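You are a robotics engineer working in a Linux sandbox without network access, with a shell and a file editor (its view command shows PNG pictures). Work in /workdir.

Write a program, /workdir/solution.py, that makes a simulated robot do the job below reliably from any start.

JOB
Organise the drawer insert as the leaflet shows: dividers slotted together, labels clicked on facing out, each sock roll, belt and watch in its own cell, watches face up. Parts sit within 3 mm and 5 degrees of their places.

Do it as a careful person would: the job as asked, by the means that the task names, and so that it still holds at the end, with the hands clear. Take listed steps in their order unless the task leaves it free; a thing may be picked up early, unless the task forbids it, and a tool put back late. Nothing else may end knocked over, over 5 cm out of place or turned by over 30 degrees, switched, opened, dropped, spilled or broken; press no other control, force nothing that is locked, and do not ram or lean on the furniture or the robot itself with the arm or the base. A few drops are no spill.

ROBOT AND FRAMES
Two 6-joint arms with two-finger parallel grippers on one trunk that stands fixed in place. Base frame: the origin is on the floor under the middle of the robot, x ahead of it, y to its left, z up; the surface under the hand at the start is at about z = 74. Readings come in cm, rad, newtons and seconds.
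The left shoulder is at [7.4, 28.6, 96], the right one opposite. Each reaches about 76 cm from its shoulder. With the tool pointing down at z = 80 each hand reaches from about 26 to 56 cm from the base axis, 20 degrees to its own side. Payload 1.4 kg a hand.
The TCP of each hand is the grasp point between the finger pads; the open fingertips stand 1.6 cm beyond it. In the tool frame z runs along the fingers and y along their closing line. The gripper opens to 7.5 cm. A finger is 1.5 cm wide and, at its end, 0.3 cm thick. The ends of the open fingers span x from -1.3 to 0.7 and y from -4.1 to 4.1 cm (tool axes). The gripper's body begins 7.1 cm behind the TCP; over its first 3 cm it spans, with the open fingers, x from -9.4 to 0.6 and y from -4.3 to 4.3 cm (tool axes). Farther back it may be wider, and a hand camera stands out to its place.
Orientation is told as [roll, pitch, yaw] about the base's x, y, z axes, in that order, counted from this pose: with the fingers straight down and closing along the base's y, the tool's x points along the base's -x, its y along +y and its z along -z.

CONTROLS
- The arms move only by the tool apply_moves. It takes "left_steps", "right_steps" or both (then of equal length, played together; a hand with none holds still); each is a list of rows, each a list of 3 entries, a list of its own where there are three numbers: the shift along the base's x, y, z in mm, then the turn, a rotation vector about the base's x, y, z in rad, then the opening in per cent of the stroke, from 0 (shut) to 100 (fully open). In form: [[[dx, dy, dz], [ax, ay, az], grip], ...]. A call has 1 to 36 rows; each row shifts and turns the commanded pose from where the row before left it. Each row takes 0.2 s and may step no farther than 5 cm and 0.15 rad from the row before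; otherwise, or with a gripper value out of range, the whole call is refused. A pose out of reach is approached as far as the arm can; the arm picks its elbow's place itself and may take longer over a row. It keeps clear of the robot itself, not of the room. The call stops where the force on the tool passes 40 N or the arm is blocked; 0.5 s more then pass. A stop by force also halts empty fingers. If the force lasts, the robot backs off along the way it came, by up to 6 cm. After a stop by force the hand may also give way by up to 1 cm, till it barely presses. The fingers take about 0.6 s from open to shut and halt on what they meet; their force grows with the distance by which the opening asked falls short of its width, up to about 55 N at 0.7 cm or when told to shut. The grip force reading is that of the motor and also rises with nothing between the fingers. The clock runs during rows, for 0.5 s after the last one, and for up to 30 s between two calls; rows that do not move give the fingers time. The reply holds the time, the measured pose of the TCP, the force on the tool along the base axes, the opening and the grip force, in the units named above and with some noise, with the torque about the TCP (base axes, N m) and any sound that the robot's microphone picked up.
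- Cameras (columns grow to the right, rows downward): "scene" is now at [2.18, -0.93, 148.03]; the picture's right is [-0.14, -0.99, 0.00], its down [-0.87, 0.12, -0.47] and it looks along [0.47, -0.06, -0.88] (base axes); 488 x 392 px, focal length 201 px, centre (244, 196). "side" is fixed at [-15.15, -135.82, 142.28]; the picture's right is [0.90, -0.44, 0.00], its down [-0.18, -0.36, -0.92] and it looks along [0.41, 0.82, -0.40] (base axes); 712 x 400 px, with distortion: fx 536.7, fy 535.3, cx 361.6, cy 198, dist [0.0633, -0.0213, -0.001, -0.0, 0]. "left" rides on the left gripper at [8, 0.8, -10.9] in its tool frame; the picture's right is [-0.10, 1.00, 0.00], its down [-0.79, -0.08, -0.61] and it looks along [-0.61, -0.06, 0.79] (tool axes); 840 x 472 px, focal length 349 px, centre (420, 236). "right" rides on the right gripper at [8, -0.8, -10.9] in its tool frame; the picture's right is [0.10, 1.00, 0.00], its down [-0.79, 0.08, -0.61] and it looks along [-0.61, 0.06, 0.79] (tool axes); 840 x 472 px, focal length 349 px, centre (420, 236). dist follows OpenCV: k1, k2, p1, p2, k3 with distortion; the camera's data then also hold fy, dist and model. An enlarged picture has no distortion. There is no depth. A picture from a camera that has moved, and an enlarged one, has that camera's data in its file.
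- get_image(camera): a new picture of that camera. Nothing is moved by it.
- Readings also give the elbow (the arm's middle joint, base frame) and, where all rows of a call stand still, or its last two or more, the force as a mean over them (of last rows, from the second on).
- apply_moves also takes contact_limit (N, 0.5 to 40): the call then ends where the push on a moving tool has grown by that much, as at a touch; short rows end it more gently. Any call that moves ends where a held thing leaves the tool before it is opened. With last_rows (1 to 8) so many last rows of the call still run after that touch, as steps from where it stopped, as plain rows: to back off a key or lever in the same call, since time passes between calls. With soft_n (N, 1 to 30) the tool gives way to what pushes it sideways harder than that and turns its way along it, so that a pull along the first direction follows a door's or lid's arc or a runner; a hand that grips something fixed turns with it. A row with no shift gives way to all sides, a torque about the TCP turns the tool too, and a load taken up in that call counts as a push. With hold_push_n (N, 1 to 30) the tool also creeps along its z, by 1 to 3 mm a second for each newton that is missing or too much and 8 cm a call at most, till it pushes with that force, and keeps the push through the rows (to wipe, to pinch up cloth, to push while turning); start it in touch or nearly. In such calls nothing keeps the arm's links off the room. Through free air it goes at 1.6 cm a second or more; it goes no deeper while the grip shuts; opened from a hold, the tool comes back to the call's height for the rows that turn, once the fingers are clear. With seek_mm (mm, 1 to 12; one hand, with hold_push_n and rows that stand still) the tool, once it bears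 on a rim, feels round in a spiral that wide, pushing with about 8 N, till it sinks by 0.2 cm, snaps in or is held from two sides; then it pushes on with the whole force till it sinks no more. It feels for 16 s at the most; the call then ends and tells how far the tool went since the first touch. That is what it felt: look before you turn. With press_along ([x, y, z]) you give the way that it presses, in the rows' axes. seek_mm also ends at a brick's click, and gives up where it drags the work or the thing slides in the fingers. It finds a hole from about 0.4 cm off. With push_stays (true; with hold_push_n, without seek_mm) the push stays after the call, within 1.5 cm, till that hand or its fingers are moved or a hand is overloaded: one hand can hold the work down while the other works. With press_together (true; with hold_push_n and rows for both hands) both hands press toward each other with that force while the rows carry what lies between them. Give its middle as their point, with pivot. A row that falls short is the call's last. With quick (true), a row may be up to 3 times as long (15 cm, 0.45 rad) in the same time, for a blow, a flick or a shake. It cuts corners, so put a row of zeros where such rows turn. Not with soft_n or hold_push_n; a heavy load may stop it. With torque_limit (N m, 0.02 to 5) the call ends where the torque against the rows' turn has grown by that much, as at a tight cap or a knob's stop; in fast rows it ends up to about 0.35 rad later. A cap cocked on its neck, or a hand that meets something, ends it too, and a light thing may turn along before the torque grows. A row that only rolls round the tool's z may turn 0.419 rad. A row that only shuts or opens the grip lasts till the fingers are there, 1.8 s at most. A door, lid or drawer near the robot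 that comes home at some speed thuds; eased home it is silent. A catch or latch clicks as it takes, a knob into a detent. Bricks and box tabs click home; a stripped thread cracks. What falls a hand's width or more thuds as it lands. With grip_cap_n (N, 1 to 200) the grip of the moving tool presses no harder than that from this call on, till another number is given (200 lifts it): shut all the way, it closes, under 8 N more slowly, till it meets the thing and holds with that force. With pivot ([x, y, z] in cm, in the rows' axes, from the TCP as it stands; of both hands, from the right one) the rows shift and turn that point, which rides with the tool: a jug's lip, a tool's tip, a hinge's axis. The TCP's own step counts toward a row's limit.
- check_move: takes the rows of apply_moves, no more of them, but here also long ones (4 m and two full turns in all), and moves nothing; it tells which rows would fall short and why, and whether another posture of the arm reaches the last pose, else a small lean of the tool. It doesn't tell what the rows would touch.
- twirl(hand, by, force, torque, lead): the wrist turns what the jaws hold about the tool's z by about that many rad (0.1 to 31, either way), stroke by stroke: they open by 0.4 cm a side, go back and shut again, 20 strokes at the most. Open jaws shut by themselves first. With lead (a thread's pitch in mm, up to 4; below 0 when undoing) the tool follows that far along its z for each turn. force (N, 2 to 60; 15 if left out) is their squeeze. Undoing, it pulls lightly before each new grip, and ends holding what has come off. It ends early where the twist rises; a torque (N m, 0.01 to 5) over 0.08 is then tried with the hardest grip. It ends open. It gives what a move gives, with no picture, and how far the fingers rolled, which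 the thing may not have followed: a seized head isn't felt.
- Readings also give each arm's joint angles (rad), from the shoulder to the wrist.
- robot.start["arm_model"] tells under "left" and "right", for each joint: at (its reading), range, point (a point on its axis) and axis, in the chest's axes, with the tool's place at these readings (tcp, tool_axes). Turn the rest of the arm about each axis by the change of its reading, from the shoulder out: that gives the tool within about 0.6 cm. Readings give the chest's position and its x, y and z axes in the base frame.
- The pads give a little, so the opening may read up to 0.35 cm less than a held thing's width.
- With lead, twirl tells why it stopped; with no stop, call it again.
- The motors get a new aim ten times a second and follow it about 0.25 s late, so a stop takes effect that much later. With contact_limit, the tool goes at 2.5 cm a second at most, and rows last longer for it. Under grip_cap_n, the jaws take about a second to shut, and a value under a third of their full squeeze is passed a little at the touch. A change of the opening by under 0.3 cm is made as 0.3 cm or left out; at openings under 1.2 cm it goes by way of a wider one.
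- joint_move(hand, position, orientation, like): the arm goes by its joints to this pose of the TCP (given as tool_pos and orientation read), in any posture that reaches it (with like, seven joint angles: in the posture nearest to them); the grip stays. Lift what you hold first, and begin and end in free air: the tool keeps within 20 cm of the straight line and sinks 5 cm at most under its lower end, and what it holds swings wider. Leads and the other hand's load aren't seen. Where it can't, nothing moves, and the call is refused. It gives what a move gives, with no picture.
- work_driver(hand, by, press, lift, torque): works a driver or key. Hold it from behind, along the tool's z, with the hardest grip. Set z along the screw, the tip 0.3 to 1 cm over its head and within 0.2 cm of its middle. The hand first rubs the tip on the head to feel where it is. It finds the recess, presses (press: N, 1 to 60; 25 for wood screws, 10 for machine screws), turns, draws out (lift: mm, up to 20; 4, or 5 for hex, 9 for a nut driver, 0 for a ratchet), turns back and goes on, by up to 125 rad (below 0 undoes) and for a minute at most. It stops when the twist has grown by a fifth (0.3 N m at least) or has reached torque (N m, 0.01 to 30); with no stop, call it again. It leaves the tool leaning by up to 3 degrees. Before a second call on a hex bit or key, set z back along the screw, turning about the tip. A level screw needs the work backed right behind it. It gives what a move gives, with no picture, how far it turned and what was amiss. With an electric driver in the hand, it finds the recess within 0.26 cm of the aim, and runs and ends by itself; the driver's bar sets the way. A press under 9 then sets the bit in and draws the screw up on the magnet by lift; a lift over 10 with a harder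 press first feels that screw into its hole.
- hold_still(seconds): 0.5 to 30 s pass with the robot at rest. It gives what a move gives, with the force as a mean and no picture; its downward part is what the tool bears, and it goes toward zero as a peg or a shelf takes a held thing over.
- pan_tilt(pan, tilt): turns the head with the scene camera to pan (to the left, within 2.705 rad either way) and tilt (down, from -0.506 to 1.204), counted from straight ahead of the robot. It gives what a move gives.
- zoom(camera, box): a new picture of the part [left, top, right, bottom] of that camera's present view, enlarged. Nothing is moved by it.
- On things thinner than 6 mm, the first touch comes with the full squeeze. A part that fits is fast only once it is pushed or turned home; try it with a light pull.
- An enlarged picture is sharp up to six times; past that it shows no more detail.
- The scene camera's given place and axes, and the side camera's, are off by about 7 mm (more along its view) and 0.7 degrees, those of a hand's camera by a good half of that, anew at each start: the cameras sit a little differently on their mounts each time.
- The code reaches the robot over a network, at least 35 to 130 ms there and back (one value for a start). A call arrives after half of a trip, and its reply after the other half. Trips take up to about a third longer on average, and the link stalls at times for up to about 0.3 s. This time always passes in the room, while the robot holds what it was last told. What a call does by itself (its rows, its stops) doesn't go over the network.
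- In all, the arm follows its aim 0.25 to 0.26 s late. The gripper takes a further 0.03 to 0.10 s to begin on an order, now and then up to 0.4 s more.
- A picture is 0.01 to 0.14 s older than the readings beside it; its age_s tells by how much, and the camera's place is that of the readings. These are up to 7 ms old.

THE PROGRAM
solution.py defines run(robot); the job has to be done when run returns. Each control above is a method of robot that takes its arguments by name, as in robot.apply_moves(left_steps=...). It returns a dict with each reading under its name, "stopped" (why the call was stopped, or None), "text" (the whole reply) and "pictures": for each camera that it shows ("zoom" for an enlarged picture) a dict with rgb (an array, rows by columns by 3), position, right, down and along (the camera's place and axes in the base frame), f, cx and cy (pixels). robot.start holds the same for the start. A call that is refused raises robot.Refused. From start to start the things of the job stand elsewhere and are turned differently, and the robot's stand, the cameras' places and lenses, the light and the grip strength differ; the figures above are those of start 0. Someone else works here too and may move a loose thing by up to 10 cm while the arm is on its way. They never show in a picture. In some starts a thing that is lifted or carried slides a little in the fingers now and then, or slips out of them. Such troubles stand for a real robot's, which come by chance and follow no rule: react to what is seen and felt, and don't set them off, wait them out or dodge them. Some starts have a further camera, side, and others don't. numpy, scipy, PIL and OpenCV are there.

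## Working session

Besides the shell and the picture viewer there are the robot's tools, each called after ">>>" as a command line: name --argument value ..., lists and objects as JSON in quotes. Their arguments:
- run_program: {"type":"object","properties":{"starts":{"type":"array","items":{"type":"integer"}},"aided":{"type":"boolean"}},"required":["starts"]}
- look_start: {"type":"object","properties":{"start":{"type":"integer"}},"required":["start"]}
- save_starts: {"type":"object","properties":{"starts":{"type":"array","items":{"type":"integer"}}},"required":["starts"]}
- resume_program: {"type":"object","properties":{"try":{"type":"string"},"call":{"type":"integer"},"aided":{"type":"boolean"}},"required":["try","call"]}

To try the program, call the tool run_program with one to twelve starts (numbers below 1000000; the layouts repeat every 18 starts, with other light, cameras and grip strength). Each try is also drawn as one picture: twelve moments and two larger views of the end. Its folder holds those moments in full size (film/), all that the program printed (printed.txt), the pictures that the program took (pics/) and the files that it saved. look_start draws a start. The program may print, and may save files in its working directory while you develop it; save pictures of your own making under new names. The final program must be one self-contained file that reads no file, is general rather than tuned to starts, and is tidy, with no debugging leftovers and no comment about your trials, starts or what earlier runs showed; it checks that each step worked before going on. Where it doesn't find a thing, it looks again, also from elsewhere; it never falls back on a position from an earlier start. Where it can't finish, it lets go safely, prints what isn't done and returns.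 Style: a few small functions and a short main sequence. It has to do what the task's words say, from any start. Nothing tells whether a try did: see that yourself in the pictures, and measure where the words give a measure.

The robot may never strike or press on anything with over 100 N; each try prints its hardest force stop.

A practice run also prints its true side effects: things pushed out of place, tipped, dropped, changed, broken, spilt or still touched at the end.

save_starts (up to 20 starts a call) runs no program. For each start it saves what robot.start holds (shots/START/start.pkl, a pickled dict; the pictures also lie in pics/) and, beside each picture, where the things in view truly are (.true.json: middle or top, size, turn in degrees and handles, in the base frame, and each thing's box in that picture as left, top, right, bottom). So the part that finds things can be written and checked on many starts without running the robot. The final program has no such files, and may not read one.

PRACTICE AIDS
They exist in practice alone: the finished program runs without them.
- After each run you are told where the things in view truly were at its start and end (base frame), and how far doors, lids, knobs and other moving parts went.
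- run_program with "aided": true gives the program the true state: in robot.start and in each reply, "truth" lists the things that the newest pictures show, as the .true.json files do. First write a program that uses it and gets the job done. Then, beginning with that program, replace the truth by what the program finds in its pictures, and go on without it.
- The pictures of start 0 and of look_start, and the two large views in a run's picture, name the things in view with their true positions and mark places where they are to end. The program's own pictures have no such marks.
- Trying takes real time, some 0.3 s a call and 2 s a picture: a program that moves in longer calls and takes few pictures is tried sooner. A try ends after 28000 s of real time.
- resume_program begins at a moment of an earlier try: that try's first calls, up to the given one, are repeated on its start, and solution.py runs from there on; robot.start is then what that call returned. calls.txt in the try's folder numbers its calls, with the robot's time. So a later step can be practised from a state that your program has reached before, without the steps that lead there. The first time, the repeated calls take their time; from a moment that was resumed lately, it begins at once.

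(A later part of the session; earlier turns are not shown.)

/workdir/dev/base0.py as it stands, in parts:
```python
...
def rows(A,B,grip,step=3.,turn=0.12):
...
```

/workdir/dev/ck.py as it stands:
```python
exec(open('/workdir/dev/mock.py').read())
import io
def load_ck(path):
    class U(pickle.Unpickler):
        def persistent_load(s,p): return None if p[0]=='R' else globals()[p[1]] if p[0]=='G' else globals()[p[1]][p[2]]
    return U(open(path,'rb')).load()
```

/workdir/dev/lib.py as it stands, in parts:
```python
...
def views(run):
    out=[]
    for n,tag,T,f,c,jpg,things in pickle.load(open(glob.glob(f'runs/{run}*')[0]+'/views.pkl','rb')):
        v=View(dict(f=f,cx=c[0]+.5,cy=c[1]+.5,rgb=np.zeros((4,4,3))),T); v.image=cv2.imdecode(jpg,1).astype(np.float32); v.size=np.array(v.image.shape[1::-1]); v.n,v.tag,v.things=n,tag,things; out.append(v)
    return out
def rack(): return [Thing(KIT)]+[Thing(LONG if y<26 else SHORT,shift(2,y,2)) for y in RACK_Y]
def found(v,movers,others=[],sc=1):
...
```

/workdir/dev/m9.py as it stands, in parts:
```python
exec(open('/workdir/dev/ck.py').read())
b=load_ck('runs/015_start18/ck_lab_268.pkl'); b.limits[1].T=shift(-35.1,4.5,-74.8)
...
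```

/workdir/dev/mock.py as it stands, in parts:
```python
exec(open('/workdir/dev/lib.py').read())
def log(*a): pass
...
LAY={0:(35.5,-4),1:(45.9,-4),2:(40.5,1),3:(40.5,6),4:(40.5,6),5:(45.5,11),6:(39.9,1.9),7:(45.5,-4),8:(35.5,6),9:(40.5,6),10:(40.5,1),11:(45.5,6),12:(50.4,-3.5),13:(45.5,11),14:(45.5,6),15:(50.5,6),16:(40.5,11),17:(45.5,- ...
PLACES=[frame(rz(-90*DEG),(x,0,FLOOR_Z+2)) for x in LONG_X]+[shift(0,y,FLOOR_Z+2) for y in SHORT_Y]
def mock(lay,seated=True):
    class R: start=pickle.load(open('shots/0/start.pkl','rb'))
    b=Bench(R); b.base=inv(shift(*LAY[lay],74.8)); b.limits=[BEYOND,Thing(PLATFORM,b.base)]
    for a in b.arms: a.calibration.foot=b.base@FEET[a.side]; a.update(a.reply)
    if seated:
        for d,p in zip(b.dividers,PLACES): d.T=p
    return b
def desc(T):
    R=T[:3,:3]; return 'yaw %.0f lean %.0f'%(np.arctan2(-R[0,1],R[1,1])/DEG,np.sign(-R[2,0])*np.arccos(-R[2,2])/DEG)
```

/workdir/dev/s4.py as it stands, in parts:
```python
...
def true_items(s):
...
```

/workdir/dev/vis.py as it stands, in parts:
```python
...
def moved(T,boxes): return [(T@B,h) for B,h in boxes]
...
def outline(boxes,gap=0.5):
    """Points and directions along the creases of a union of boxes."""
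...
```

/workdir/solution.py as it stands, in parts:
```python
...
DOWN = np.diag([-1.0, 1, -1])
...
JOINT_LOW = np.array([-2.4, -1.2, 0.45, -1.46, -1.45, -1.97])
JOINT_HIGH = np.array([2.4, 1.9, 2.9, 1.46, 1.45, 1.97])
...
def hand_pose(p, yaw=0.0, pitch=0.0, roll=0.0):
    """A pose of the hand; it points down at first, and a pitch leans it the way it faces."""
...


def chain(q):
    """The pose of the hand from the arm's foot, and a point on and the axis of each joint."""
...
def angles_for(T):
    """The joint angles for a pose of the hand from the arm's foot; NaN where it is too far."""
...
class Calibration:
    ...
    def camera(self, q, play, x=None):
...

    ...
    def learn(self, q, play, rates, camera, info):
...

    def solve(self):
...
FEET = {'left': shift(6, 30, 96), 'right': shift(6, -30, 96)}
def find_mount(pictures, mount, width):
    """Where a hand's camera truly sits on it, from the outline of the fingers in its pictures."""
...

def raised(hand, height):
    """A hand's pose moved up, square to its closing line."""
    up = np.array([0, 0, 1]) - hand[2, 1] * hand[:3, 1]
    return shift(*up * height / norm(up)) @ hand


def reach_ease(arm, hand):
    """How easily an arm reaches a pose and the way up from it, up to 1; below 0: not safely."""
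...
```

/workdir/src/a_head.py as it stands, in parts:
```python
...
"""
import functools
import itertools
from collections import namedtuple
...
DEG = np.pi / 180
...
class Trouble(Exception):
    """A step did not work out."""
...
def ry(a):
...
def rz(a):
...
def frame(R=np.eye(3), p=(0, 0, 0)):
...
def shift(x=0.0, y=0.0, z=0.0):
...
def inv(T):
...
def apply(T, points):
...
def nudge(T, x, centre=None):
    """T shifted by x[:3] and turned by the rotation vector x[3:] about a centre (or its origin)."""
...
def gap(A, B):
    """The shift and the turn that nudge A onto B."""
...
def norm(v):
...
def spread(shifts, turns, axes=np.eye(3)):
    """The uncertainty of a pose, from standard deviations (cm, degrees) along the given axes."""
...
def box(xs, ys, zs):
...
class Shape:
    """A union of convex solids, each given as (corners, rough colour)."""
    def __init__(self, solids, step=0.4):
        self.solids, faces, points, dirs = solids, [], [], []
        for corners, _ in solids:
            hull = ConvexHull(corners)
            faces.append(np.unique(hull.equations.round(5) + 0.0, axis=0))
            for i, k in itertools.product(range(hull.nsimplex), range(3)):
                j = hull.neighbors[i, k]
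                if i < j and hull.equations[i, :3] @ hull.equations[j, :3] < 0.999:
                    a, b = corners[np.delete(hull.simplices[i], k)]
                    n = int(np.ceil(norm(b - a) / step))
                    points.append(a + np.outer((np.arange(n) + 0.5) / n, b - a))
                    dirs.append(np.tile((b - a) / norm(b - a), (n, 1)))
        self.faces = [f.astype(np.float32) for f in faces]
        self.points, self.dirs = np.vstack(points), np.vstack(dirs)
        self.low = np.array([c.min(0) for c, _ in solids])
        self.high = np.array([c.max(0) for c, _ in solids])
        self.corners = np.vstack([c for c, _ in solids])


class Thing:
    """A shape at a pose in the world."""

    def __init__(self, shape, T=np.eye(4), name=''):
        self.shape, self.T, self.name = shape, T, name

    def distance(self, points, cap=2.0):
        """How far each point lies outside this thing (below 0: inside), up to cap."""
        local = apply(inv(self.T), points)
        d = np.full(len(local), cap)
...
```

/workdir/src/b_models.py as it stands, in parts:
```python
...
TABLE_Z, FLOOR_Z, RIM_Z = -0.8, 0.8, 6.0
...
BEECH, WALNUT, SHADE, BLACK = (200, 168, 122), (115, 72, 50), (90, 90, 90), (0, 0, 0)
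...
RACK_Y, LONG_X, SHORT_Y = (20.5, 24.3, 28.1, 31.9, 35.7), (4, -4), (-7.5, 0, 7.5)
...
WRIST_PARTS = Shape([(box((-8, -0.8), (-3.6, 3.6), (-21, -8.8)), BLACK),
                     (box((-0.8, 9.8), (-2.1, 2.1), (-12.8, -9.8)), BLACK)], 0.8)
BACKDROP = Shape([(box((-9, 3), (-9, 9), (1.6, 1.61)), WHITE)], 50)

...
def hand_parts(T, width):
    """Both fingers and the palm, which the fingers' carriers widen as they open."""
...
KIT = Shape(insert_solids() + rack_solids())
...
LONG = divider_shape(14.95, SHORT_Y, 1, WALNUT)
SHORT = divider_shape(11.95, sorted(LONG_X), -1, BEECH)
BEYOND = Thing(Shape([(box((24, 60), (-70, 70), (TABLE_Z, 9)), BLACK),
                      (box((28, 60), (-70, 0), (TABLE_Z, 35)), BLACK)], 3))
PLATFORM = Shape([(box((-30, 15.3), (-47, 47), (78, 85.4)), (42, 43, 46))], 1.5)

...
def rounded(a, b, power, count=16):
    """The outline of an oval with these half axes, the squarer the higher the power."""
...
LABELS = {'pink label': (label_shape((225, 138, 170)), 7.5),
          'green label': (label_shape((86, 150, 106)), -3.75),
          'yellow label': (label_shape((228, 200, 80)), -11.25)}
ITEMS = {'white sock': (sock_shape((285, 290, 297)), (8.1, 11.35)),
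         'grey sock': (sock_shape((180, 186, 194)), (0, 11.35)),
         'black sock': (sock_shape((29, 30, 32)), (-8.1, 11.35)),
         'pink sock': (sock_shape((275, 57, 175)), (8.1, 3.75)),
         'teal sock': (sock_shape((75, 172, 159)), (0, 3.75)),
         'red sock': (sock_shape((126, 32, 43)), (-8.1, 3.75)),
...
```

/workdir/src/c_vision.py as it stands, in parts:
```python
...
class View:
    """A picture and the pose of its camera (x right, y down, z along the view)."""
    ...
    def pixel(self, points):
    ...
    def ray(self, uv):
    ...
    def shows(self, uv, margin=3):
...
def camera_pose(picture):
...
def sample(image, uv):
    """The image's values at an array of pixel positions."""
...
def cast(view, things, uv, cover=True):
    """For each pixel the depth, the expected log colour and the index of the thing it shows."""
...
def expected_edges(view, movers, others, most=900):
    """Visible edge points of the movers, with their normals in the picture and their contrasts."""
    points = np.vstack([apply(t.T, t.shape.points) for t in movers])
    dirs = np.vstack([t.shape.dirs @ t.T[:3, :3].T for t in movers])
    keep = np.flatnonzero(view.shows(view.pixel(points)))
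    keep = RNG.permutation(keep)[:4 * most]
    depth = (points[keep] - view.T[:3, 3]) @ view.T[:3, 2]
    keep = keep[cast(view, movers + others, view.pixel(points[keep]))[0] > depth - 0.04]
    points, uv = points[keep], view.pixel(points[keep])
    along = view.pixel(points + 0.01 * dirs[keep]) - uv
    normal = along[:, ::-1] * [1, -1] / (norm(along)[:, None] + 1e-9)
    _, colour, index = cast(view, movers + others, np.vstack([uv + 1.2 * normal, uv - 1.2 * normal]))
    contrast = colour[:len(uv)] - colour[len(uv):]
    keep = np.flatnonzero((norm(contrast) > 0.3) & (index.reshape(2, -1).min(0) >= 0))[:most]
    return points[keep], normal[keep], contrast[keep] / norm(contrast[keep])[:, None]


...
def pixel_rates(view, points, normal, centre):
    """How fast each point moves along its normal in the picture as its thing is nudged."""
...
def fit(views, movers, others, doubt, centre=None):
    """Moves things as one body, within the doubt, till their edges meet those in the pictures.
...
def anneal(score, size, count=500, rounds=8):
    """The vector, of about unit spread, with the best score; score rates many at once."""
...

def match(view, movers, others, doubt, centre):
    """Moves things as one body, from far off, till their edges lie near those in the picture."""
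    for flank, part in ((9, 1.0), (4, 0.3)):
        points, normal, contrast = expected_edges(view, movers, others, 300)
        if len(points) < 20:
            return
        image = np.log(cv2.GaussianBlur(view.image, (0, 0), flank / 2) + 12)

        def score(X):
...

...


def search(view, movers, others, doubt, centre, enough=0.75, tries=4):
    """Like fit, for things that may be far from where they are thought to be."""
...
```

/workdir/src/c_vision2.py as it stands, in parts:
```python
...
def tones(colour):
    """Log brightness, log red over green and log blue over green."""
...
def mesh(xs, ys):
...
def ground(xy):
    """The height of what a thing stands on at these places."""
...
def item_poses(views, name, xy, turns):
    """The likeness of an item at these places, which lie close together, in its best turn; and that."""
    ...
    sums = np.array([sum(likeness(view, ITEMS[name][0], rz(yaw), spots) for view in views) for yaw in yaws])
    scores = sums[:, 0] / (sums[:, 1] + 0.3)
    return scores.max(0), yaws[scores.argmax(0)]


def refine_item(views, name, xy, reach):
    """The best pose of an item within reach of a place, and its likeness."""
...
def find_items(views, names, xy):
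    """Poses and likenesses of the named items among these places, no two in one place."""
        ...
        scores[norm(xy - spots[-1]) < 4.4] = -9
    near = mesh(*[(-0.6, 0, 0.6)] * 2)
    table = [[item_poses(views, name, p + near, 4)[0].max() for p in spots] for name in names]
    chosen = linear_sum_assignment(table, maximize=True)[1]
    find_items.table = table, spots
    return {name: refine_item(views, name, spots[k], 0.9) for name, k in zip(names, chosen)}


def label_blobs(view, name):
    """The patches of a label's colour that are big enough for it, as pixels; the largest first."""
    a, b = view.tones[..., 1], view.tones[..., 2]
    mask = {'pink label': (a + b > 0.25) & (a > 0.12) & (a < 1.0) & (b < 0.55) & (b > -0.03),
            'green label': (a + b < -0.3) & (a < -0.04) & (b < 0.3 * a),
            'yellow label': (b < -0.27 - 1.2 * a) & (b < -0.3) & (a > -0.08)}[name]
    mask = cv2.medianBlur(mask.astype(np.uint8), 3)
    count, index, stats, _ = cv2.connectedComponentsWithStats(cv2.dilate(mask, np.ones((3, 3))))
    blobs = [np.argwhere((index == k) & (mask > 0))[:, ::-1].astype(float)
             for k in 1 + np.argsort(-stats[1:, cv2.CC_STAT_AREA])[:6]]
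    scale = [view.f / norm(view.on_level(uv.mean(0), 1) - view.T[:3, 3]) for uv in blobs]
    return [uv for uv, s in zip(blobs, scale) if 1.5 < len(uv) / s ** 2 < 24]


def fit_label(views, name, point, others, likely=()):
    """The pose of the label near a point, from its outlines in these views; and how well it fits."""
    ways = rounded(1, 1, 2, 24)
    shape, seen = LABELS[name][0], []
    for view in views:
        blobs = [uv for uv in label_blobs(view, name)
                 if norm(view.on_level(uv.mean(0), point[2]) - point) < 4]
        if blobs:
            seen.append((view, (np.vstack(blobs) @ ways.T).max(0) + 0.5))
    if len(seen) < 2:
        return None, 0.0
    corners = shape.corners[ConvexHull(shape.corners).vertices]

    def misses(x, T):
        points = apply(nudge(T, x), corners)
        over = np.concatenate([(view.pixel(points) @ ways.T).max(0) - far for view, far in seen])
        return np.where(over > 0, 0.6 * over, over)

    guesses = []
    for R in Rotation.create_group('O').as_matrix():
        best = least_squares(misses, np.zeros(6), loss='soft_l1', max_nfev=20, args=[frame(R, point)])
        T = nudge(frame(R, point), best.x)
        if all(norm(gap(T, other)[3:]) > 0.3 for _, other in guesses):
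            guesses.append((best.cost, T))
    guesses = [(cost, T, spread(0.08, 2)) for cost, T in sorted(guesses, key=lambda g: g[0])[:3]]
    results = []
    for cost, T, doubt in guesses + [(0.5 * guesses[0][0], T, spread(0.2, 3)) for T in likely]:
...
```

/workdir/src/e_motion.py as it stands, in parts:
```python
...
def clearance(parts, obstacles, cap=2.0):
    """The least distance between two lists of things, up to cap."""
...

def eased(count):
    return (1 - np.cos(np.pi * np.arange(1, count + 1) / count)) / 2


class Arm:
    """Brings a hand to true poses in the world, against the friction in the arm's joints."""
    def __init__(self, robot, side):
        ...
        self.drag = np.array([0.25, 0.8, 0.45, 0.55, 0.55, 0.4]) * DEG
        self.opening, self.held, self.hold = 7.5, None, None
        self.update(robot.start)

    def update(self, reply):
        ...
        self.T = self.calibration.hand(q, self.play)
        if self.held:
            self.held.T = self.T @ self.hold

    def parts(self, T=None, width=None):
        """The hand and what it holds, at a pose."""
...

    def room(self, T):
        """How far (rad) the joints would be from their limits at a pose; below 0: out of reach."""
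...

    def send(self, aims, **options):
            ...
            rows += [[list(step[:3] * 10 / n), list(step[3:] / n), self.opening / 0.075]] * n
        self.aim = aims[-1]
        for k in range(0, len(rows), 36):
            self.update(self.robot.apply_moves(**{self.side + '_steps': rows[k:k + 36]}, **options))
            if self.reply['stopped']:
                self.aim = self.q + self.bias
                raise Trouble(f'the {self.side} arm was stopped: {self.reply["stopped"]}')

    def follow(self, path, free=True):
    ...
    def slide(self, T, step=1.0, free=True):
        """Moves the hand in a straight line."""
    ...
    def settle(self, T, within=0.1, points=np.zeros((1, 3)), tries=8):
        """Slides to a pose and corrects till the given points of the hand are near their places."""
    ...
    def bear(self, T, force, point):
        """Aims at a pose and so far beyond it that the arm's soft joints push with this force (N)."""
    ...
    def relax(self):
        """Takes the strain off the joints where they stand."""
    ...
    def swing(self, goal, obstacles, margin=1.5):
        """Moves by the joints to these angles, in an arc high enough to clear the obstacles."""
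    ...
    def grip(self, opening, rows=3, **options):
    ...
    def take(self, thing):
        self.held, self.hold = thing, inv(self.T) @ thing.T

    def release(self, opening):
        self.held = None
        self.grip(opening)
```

View /workdir/dev/t.png

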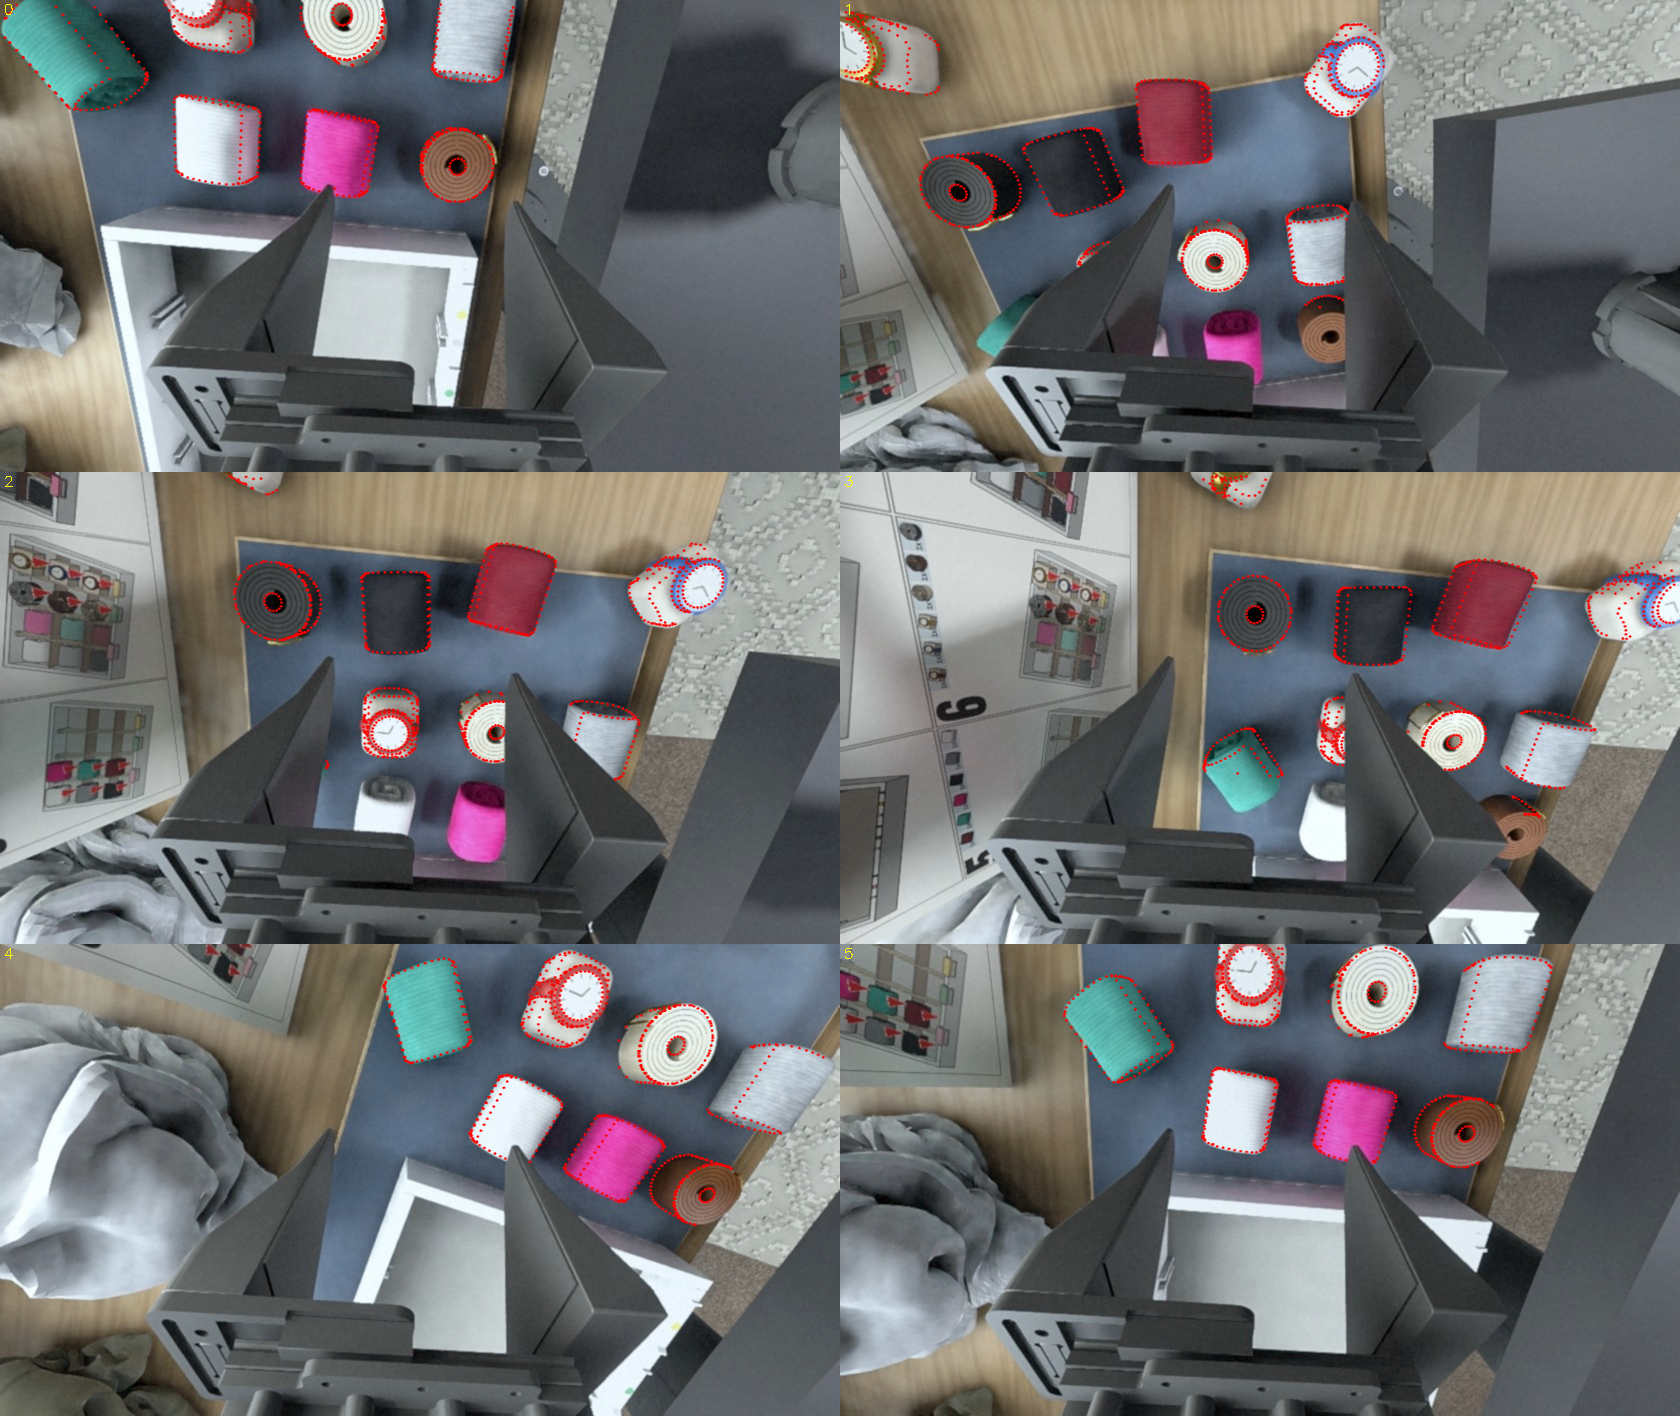

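```bash
cd /workdir && cp -r src /tmp/src_old && python - <<'E'
p='src/a_head.py'; s=open(p).read()
s=s.replace("self.solids, faces, points, dirs = solids, [], [], []","self.solids, faces, points, dirs, sharp = solids, [], [], [], []")
s=s.replace("""                if i < j and hull.equations[i, :3] @ hull.equations[j, :3] < 0.999:
""","""                flatness = hull.equations[i, :3] @ hull.equations[j, :3]
                if i < j and flatness < 0.999:
""")
s=s.replace("""(n, 1)))
""","""(n, 1)))
                    sharp += [flatness < 0.55] * n
""")
s=s.replace("self.points, self.dirs = np.vstack(points), np.vstack(dirs)","self.points, self.dirs, self.sharp = np.vstack(points), np.vstack(dirs), np.array(sharp)")
s=s.replace('''    def __init__(self, shape, T=np.eye(4), name=''):
        self.shape, self.T, self.name = shape, T, name
''','''    def __init__(self, shape, T=np.eye(4), name=''):
        self.shape, self.T, self.name = shape, T, name

    def middle(self):
        return apply(self.T, (self.shape.low.min(0) + self.shape.high.max(0)) / 2)
''')
open(p,'w').write(s)

p='src/c_vision.py'; s=open(p).read()
s=s.replace("""    keep = np.flatnonzero(view.shows(view.pixel(points)))
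""","""    sharp = np.concatenate([t.shape.sharp for t in movers])
    keep = np.flatnonzero(view.shows(view.pixel(points)))
""")
s=s.replace("""    _, colour, index = cast(view, movers + others, np.vstack([uv + 1.2 * normal, uv - 1.2 * normal]))
    contrast = colour[:len(uv)] - colour[len(uv):]
    keep = np.flatnonzero((norm(contrast) > 0.3) & (index.reshape(2, -1).min(0) >= 0))[:most]
""","""    _, colour, index = cast(view, movers + others, np.vstack([uv + 1.2 * normal, uv - 1.2 * normal]))
    contrast, (near, far) = colour[:len(uv)] - colour[len(uv):], index.reshape(2, -1)
    real = (sharp[keep] | (near != far)) & (near >= 0) & (far >= 0)
    keep = np.flatnonzero(real & (norm(contrast) > 0.3))[:most]
""")
i=s.index("def match("); j=s.index("def search(")
s=s[:i]+'''def match(views, movers, others, doubt, centre):
    """Moves things as one body, from far off, till their edges lie near those in the pictures."""
    for flank, part in ((9, 1.0), (4, 0.3)):
        seen = [(view, np.log(cv2.GaussianBlur(view.image, (0, 0), flank / 2) + 12),
                 *expected_edges(view, movers, others, 300 // len(views))) for view in views]
        seen = [entry for entry in seen if len(entry[2]) >= 20]
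        if not seen:
            return

        def score(X):
            x, steps = X @ doubt.T * part, []
            R = Rotation.from_rotvec(x[:, 3:]).as_matrix().transpose(0, 2, 1)
            for view, image, points, normal, contrast in seen:
                uv = view.pixel((points - centre) @ R + centre + x[:, None, :3])
                step = sample(image, uv + flank / 2 * normal) - sample(image, uv - flank / 2 * normal)
                steps.append(np.einsum('ijk,jk->ij', step, contrast))
            return np.tanh(np.hstack(steps) / 0.4).mean(1)

        x = doubt @ anneal(score, 6) * part
        for thing in movers:
            thing.T = nudge(thing.T, x, centre)


'''+s[j:]
s=s.replace("        match(view, movers, others, doubt, centre)","        match([view], movers, others, doubt, centre)")
open(p,'w').write(s)

p='src/c_vision2.py'; s=open(p).read()
s=s.replace("scores = sums[:, 0] / (sums[:, 1] + 0.3)","scores = (sums[:, 0] - 0.3) / (sums[:, 1] + 0.15)")
i=s.index("    near = mesh(*[(-0.6"); j=s.index("def label_blobs")
s=s[:i]+'''    near = mesh(*[(-0.6, 0, 0.6)] * 2)
    table = np.array([[item_poses(views, name, p + near, 2)[0].max() for p in spots] for name in names])
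    poses = {}
    for i, k in np.argwhere((table > table.max(0) - 2) & (table > -2) | (table == table.max(1)[:, None])):
        poses[i, k], table[i, k] = refine_item(views, names[i], spots[k], 0.9)
    chosen = zip(*linear_sum_assignment(table, maximize=True))
    log('ITEM TABLE', names, '\\n', table.round(1), '\\n', np.array(spots).round().T)
    return {names[i]: (poses[i, k], table[i, k]) for i, k in chosen if (i, k) in poses}


'''+s[j:]
open(p,'w').write(s)

p='src/b_models.py'; s=open(p).read()
s=s.replace("BACKDROP =","GUARD = Shape([(box((-17, 15), (-13, 13), (-30, 9)), BLACK)], 3)      # room left around an idle hand\nBACKDROP =")
s=s.replace("PLATFORM =","UNSEEN = Thing(Shape([(box((-17, 22), (-52, -17), (0, 4.8)), BLACK)], 3))   # where the items lie about\nPLATFORM =")
open(p,'w').write(s)

p='src/e_motion.py'; s=open(p).read()
s=s.replace("""        self.opening, self.held, self.hold = 7.5, None, None
""","""        self.opening, self.held, self.hold, self.span = 7.5, None, None, 0.0
        self.heard, self.astray = '', False
""")
s=s.replace("""        if self.held:
            self.held.T = self.T @ self.hold

""","""        if self.held and self.width < 0.4 * self.span:
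            self.held = None
        if self.held:
            self.held.T = self.T @ self.hold

""",1)
s=s.replace('''    def room(self, T):''','''    def outline(self):
        """All of the arm that can hide something from another camera."""
        joints = apply(self.calibration.foot, chain(self.q)[1][1:5])
        cube = box(*[(-4.5, 4.5)] * 3)
        links = Shape([(np.vstack([a + cube, b + cube]), BLACK) for a, b in zip(joints, joints[1:])], 50)
        return self.parts()[:4] + [Thing(links)]

    def room(self, T):''')
s=s.replace("""        self.aim = aims[-1]
        for k in range(0, len(rows), 36):
            self.update(self.robot.apply_moves(**{self.side + '_steps': rows[k:k + 36]}, **options))
            if self.reply['stopped']:
                self.aim = self.q + self.bias
                raise Trouble(f'the {self.side} arm was stopped: {self.reply["stopped"]}')
""","""        self.aim, held = aims[-1], self.held
        for k in range(0, len(rows), 36):
            self.update(self.robot.apply_moves(**{self.side + '_steps': rows[k:k + 36]}, **options))
            self.heard += str(self.reply.get('heard', ''))
            faults = [text for key, text in self.reply.items()
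                      if text and (key == 'stopped' or 'out of reach' in key)]
            if faults or held is not self.held:
                self.aim, self.astray = self.q + self.bias, True
                raise Trouble(f'the {self.side} arm stopped: {(faults + ["the grip is empty"])[0]}')

    def back_off(self, height=6.0):
        \"\"\"Lifts the hand from what it may touch; after a stop, it also sets the commanded pose anew.\"\"\"
        for rise in (height, height / 2):
            if self.room(raised(self.T, rise)) > 0:
                self.slide(raised(self.T, rise), 1.0, not self.astray)
                break
        if self.astray:
            self.aim, self.astray = np.clip(self.q + self.bias, JOINT_LOW, JOINT_HIGH), False
            T = FEET[self.side] @ chain(self.aim)[0]
            angles = Rotation.from_matrix(T[:3, :3] @ DOWN).as_euler('xyz')
            self.update(self.robot.joint_move(hand=self.side, position=list(T[:3, 3]), orientation=list(angles),
                                              like=self.reply[self.side + '_joint angles']))
""")
s=s.replace("""        self.held, self.hold = thing, inv(self.T) @ thing.T

    def release(self, opening):
        self.held = None
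        self.grip(opening)
""","""        self.held, self.hold = thing, inv(self.T) @ thing.T

    def let_go(self, extra=0.9):
        self.held = None
        self.grip(max(self.width, self.span) + extra)
        self.back_off()
""")
s=s.replace('''def eased(count):''','''def raised(hand, height):
    """A hand's pose moved up, square to its closing line."""
    up = np.array([0, 0, 1]) - hand[2, 1] * hand[:3, 1]
    return shift(*up * height / norm(up)) @ hand


def eased(count):''')
open(p,'w').write(s)
E
cat > src/f_bench.py <<'E'
# ---------------------------------------------------------------- the work place

def copies(things):
    return [Thing(t.shape, t.T) for t in things]


def shifted(view, X):
    """Moves a view, with the hand that it sees, by the transform X."""
    for part in [view] + view.cover:
        part.T = X @ part.T


class Bench:
    """What is known of the work place, and the ways to look at it."""

    def __init__(self, robot, dividers, labels, items):
        self.robot, self.dividers, self.labels, self.items = robot, dividers, labels, items
        self.left, self.right = self.arms = Arm(robot, 'left'), Arm(robot, 'right')
        self.kit, self.unseen, self.limits = Thing(KIT), [UNSEEN], []
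        self.head = self.lookout = None

    def things(self, *but):
        """Everything that is known to stand on the table."""
        but += tuple(arm.held for arm in self.arms)
        parts = [p for p in self.dividers + self.labels + self.items if p.T is not None]
        return [t for t in [self.kit] + parts + self.unseen if t not in but]

    def scenery(self, *but):
        return self.things(*but) + self.limits[1:]

    def other(self, arm):
        return self.left if arm is self.right else self.right

    def obstacles(self, arm):
        return self.things() + self.limits + [Thing(GUARD, self.other(arm).T)]

    def fits(self, arm, T, margin):
        """Whether a hand reaches a pose and has room there."""
        return arm.room(T) > 0.06 and clearance(arm.parts(T), self.obstacles(arm), margin) >= margin

    def travel(self, arm, T, margin=1.5):
        if arm.room(T) < -0.04:
            raise Trouble(f'a pose is out of reach of the {arm.side} arm')
        if arm is self.right:
            self.lookout = None
        arm.swing(arm.calibration.angles(T), self.obstacles(arm), margin)

    def park(self, arm):
        s = 1 if arm is self.left else -1
        goal = angles_for(inv(FEET[arm.side]) @ hand_pose((13, 55 * s, 100), 70 * DEG * s))
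        if arm is self.right:
            self.lookout = None
        if abs(goal - arm.q).max() > 0.1:
            arm.swing(goal, self.obstacles(arm) if self.limits else [])

    def make_way(self, arm):
        """Takes the other arm aside; the right one goes where its camera can watch the insert."""
        if arm is self.right:
            self.park(self.left)
        elif not self.lookout:
            poses = [hand_pose((x, -37, 25), yaw * DEG, 42 * DEG) for x, yaw in ((-4, 78), (2, 85), (-8, 70))]
            self.right.grip(0, 1)
            self.travel(self.right, max(poses, key=lambda T: min(self.right.room(T), 0.2)))
            self.lookout = self.look(self.right)

    def picture(self, camera, T):
        """A new view from a camera that is thought to be at this pose, or at a function of its own."""
        picture = self.robot.get_image(camera=camera)['pictures'][camera]
        view = View(picture, T(camera_pose(picture)))
        view.camera, view.picture = camera, picture
        return view

    def enlarged(self, view, point, breadth):
        """A new and sharper view of so many cm around a point of a view whose camera has not moved."""
        half = view.f * breadth / 2 / norm(point - view.T[:3, 3]) * view.size / view.size[0]
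        half = np.clip(half, view.size / 12, view.size / 2.2)
        middle = np.clip(view.pixel(np.array(point, float)), half, view.size - half)
        zoom = self.robot.zoom(camera=view.camera, box=np.r_[middle - half, middle + half].tolist())
        zoom = zoom['pictures']['zoom']
        close = View(zoom, view.T @ inv(camera_pose(view.picture)) @ camera_pose(zoom))
        close.cover = view.cover + [t for arm in self.arms if arm.side != view.camera and self.limits
                                    for t in arm.outline()]
        return close

    def watch(self, point, breadth):
        """Views of a place from the head and, if it is on the lookout, from the right hand."""
        return [self.enlarged(view, point, breadth) for view in (self.head, self.lookout) if view]

    def find_kit(self):
        """Finds the insert and the rack with the head's camera, and from them the arms' feet."""
        for tilt in (1.0, 0.9, 1.1):
            self.robot.pan_tilt(pan=0.05, tilt=tilt)
            view, kit = self.picture('scene', lambda T: shift(-42, 0, -74.8) @ T), copies(self.things(UNSEEN))
            search(view, kit, [], spread([7, 7, 0.7], [0.7, 0.7, 3]), np.zeros(3), 0.7, 8)
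            shifted(view, inv(kit[0].T))
            views = [self.enlarged(view, (0, y, 0), 78) for y in (-30, 0, 30)]
            kit = copies(self.things(UNSEEN))
            share = fit(views, kit, [], spread(0.5, 0.5), np.zeros(3))[0]
            log('kit', share)
            if share > 0.62:
                break
        else:
            raise Trouble('the drawer insert was not found')
        shifted(view, inv(kit[0].T))
        told = camera_pose(view.picture)
        base = frame(rz(gap(told, view.T)[5]), view.T[:3, 3]) @ shift(*-told[:3, 3])
        self.head, self.limits = view, [BEYOND, Thing(PLATFORM, base)]
        for arm in self.arms:
            arm.calibration.foot = base @ FEET[arm.side]
            arm.update(arm.reply)

    def look(self, arm):
        """A view from a hand's camera, placed by the kit; it also refines the arm's calibration."""
        calibration = arm.calibration
        view = self.picture(arm.side, lambda _: calibration.camera(arm.q, arm.play))
        view.cover, eye = hand_parts(view.T @ inv(calibration.mount), arm.width), view.T[:3, 3]
        rates = calibration.rates(arm.q, arm.play)
        doubt = calibration.doubt(rates)
        blur = norm(pixel_rates(view, apply(view.T, [[0, 0, 28]] * 2), np.eye(2), eye) @ doubt).max()
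        marks = [self.kit] + [d for d in self.dividers if d.known and d is not arm.held]
        kit, others = copies(marks), self.scenery(*marks) + self.other(arm).outline() + arm.parts()[4:]
        if blur > 3:
            view.share, info = search(view, kit, others, 1.3 * doubt, eye)
        else:
            view.share, info = fit([view], kit, others, 1.5 * doubt, eye)
        if view.share > (0.55 if blur > 3 else 0.35):
            shifted(view, inv(kit[0].T))
            calibration.learn(arm.q, arm.play, rates, view.T, info)
            arm.update(arm.reply)
        return view

    def calibrate(self, arm):
        """Shows the kit to a hand's camera in varied postures, the first of them well above it."""
        s = 1 if arm is self.left else -1
        stances = [((-2, 4 * s, 20), -25 * s, 15, 0), ((-6, 14 * s, 20), 15 * s, 5, 0),
                   ((0, 2 * s, 15), -70 * s, 25, 0), ((-4, 8 * s, 14), 30 * s, 20, 15 * s),
                   ((2, 22 * s, 14), -40 * s, 0, -10 * s), ((-9, -4 * s, 13), -95 * s, 20, 0),
                   ((0, 0, 13), 0, 30, 0), ((-4, 16 * s, 12), -80 * s, -10, 0)]
        calibration, pictures = arm.calibration, []
        for p, *turns in stances:
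            poses = [hand_pose(p, *np.add(turns, (0, lean, 0)) * DEG) for lean in (0, 10, 20, 30)]
            for T in [T for T in poses if self.fits(arm, T, 3)][:1]:
                self.travel(arm, T, 3)
                pictures.append(self.look(arm).picture)
        calibration.mount, share = find_mount(pictures, calibration.mount, arm.width)
        log('mount', arm.side, share, calibration.mount[:3, 3], len(calibration.sightings))
        if len(calibration.sightings) < 4 or share < 0.7:
            raise Trouble(f'the {arm.side} arm could not be calibrated')
        calibration.solve()
        arm.update(arm.reply)

    def inspect(self, point, count=1, back=7.5):
        """Views of a point from the nearer hand's camera: a steep one first, then from other sides."""
        point = np.array(point, float)
        arm = min(self.arms, key=lambda a: norm(a.calibration.foot[:3, 3] - point) - 12 * (a is self.left))
        self.make_way(arm)
        if arm.opening < 7.5:
            arm.grip(7.5, 1)
        poses = [hand_pose(point, yaw * DEG, pitch * DEG) @ shift(z=-back)
                 for yaw in range(-150, 151, 15) for pitch in (-20, -10, 0, 10, 20, 32, 45)]
        poses = [T for T in poses if arm.room(T) > 0.1]
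        eyes = np.array([(T @ arm.calibration.mount)[:3, 3] - point for T in poses]).reshape(-1, 3)
        eyes /= norm(eyes)[:, None]
        merit = eyes[:, 2] - [0.05 * abs(arm.calibration.angles(T) - arm.q).max() for T in poses]
        apart, views = np.full(len(poses), 0.6), []
        for _ in range(count):
            for k in np.argsort(-merit - 1.5 * apart):
                sight = point + np.outer(np.arange(3.5, back + 10, 0.3), eyes[k])
                if (self.fits(arm, poses[k], 1.5)
                        and all(t.distance(sight).min() > 0.3 for t in [self.kit] + self.limits)):
                    self.travel(arm, poses[k])
                    views.append(self.look(arm))
                    apart = np.minimum(apart, norm(eyes - eyes[k]))
                    break
        return [self.balance(view) for view in views]

    def balance(self, view):
        return balance(view, self.scenery(*self.labels, *self.items, UNSEEN))

    def from_above(self, *points):
        """The head's views of these places, with both arms out of its way."""
        for arm in self.arms:
            self.park(arm)
        return [self.balance(self.enlarged(self.head, point, 60)) for point in points]
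E
cat > src/g_carry.py <<'E'
# ---------------------------------------------------------------- picking up and putting down

Grasp = namedtuple('Grasp', 'T width cost')     # the hand's pose on a part, and the width it holds
Spot = namedtuple('Spot', 'put rest way')       # where a part is let go, where it then rests, and how


class Part(Thing):
    """A thing that has to be brought to its place; its kind tells how it is found, held and checked."""
    squeeze, hover, slack = 200, 4.5, 1.0

    def __init__(self, name, shape, place, T=None):
        super().__init__(shape, T, name)
        self.place, self.known, self.done = place, T is not None, False
        self.breadth = 1.6 * norm(np.ptp(shape.corners, axis=0))

    def stops(self, bench):
        return []


def grasp_at(centre, R, depth, width, cost=0.0):
    """A grasp whose fingertips go this deep past a centre."""
    return Grasp(frame(R, centre) @ shift(0.13, 0, depth - 1.52), width, cost)


def reach_ease(arm, hand):
    """How easily an arm reaches a pose and the way up from it, up to 1; below 0: not safely."""
    if hand[2, 2] > -0.35 or arm.room(hand) < 0:
        return -9.0
    return min(1.0, (min(arm.room(hand), arm.room(raised(hand, 6))) - 0.08) / 0.25)


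def space_ease(hand, opening, obstacles):
    """How much room a hand has at a pose, up to 1; below 0: too little."""
    *fingers, body = hand_parts(hand, opening)
    return min(1.0, (clearance(fingers, obstacles, 0.3) - 0.09) / 0.06,
               (clearance(hand_parts(raised(hand, 0.4), opening)[:2], obstacles, 0.6) - 0.12) / 0.4,
               clearance([body, Thing(WRIST_PARTS, hand)], obstacles, 1.6) - 0.6)


def strain(hand):
    """A cost for leaning, and a high one where that lays the hand's camera flat."""
    return 0.5 * np.arccos(-hand[2, 2].clip(-1, 1)) ** 2 + 2 * (hand[2, 0] < -0.75)


def plan_move(bench, part):
    """The arm, grasp and spot that begin the shortest series of regrasps to the part's place."""
    obstacles, grasps, memory = bench.things(part) + bench.limits, part.grasps(), {}

    def recall(function, hand, key, *args):
        entry = function, (hand.round(2) + 0.0).tobytes(), key
        if entry not in memory:
            memory[entry] = function(*args)
        return memory[entry]

    def moves(T, level, least):
        """The worth of each way from a pose to the spots of a level, given with their onward worth."""
        for arm, grasp in itertools.product(bench.arms, grasps):
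            for spot, onward in level:
                ends = (T @ grasp.T, grasp.width + part.slack), (spot.put @ grasp.T, grasp.width + 0.5)
                ease = recall(reach_ease, ends[0][0], arm, arm, ends[0][0])
                if ease <= least:
                    break
                ease = min(ease, recall(reach_ease, ends[1][0], arm, arm, ends[1][0]))
                for hand, opening in ends:
                    if ease > least:
                        ease = min(ease, recall(space_ease, hand, opening, hand, opening, obstacles))
                if ease > least:
                    yield onward + ease - grasp.cost - sum(strain(hand) for hand, _ in ends), arm, grasp, spot

    for least in (0.0, -0.3):
        level, rest = [(goal, 0.0) for goal in part.goals()], part.stops(bench)
        while level:
            best = max(moves(part.T, level, least), key=lambda move: move[0], default=None)
            if best:
                return best[1:]
            worth = [[move[0] for move in moves(stop.rest, level, least + 0.1)] for stop in rest]
            level = [(stop, max(w)) for stop, w in zip(rest, worth) if w]
            rest = [stop for stop, w in zip(rest, worth) if not w]
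    raise Trouble('there is no way to move it')


def pick_up(bench, arm, part, grasp):
    """Takes a part and lifts it, once it has been seen in its place from right above."""
    bench.make_way(arm)
    arm.grip(grasp.width + part.slack, 1)
    bench.travel(arm, raised(part.T @ grasp.T, 6))
    part.confirm(bench, arm)
    hand = part.T @ grasp.T
    arm.settle(raised(hand, 2.5), 0.2)
    arm.settle(hand, 0.12)
    arm.grip(0, 1, grip_cap_n=part.squeeze)
    log('  picked', bench.robot.n, 'width', arm.width, 'of', grasp.width, 'force', arm.reply[arm.side + '_grasp_force'], gap(hand, arm.T)[:3])
    if not 0.5 * grasp.width < arm.width < grasp.width + 0.9:
        raise Trouble('the fingers did not catch it')
    x = gap(inv(grasp.T), inv(arm.T) @ part.T)
    part.T, arm.span = arm.T @ nudge(inv(grasp.T), x * [1, 0, 1, 0, 1, 0]), grasp.width
    arm.take(part)
    arm.back_off()


def measure(part, views, others, near, far, centre):
    """Fits a part to views within the near doubt; or within the far one, where that is clearly better."""
    results = []
    for afar in (0, 1, 1):
        trial = Thing(part.shape, part.T)
        if afar:
            match(views, [trial], others, far, centre)
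        results.append((fit(views, [trial], others, near, centre)[0] - 0.1 * afar, trial.T))
        if results[0][0] > 0.8:
            break
    log('  measure', part.name, *[(round(float(s), 2), gap(part.T, T)[:3], (gap(part.T, T)[3:] / DEG).round(1)) for s, T in results[:1] + sorted(results[1:], key=lambda r: -r[0])[:1]])
    share, part.T = max(results, key=lambda r: r[0])
    for v in views: keep(None, 'measure', v, [part])
    return share


def check_hold(bench, arm):
    """Measures where a held part sits between the fingers, in which it may have slid."""
    part, axes = arm.held, arm.T[:3, :3]
    views = [bench.look(arm)] + bench.watch(part.middle(), part.breadth)
    turn = 25 / part.breadth
    measure(part, views, bench.scenery(), spread([0.12, 0.04, 0.12], [0.2 * turn, turn, 0.2 * turn], axes),
            spread([0.5, 0.02, 0.5], [0.1, min(5 * turn, 12), 0.1], axes), arm.T[:3, 3])
    arm.take(part)


def set_down(arm, place):
    arm.settle(shift(z=2) @ place @ inv(arm.hold), 0.2)
    arm.slide(place @ inv(arm.hold), 0.7, False)
    arm.settle(place @ inv(arm.hold), 0.15, tries=2)
    log('  set down', gap(place, arm.held.T)[:3], gap(place, arm.held.T)[3:] / DEG)
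    if arm.held.T[2, 3] > place[2, 3] + 0.5:
        raise Trouble('it has caught on something')
    arm.let_go(0.6)


def deliver(bench, arm, spot, tries=4):
    """Brings the held part to a spot and leaves it there."""
    part = arm.held
    try:
        bench.travel(arm, shift(z=part.hover) @ spot.put @ inv(arm.hold))
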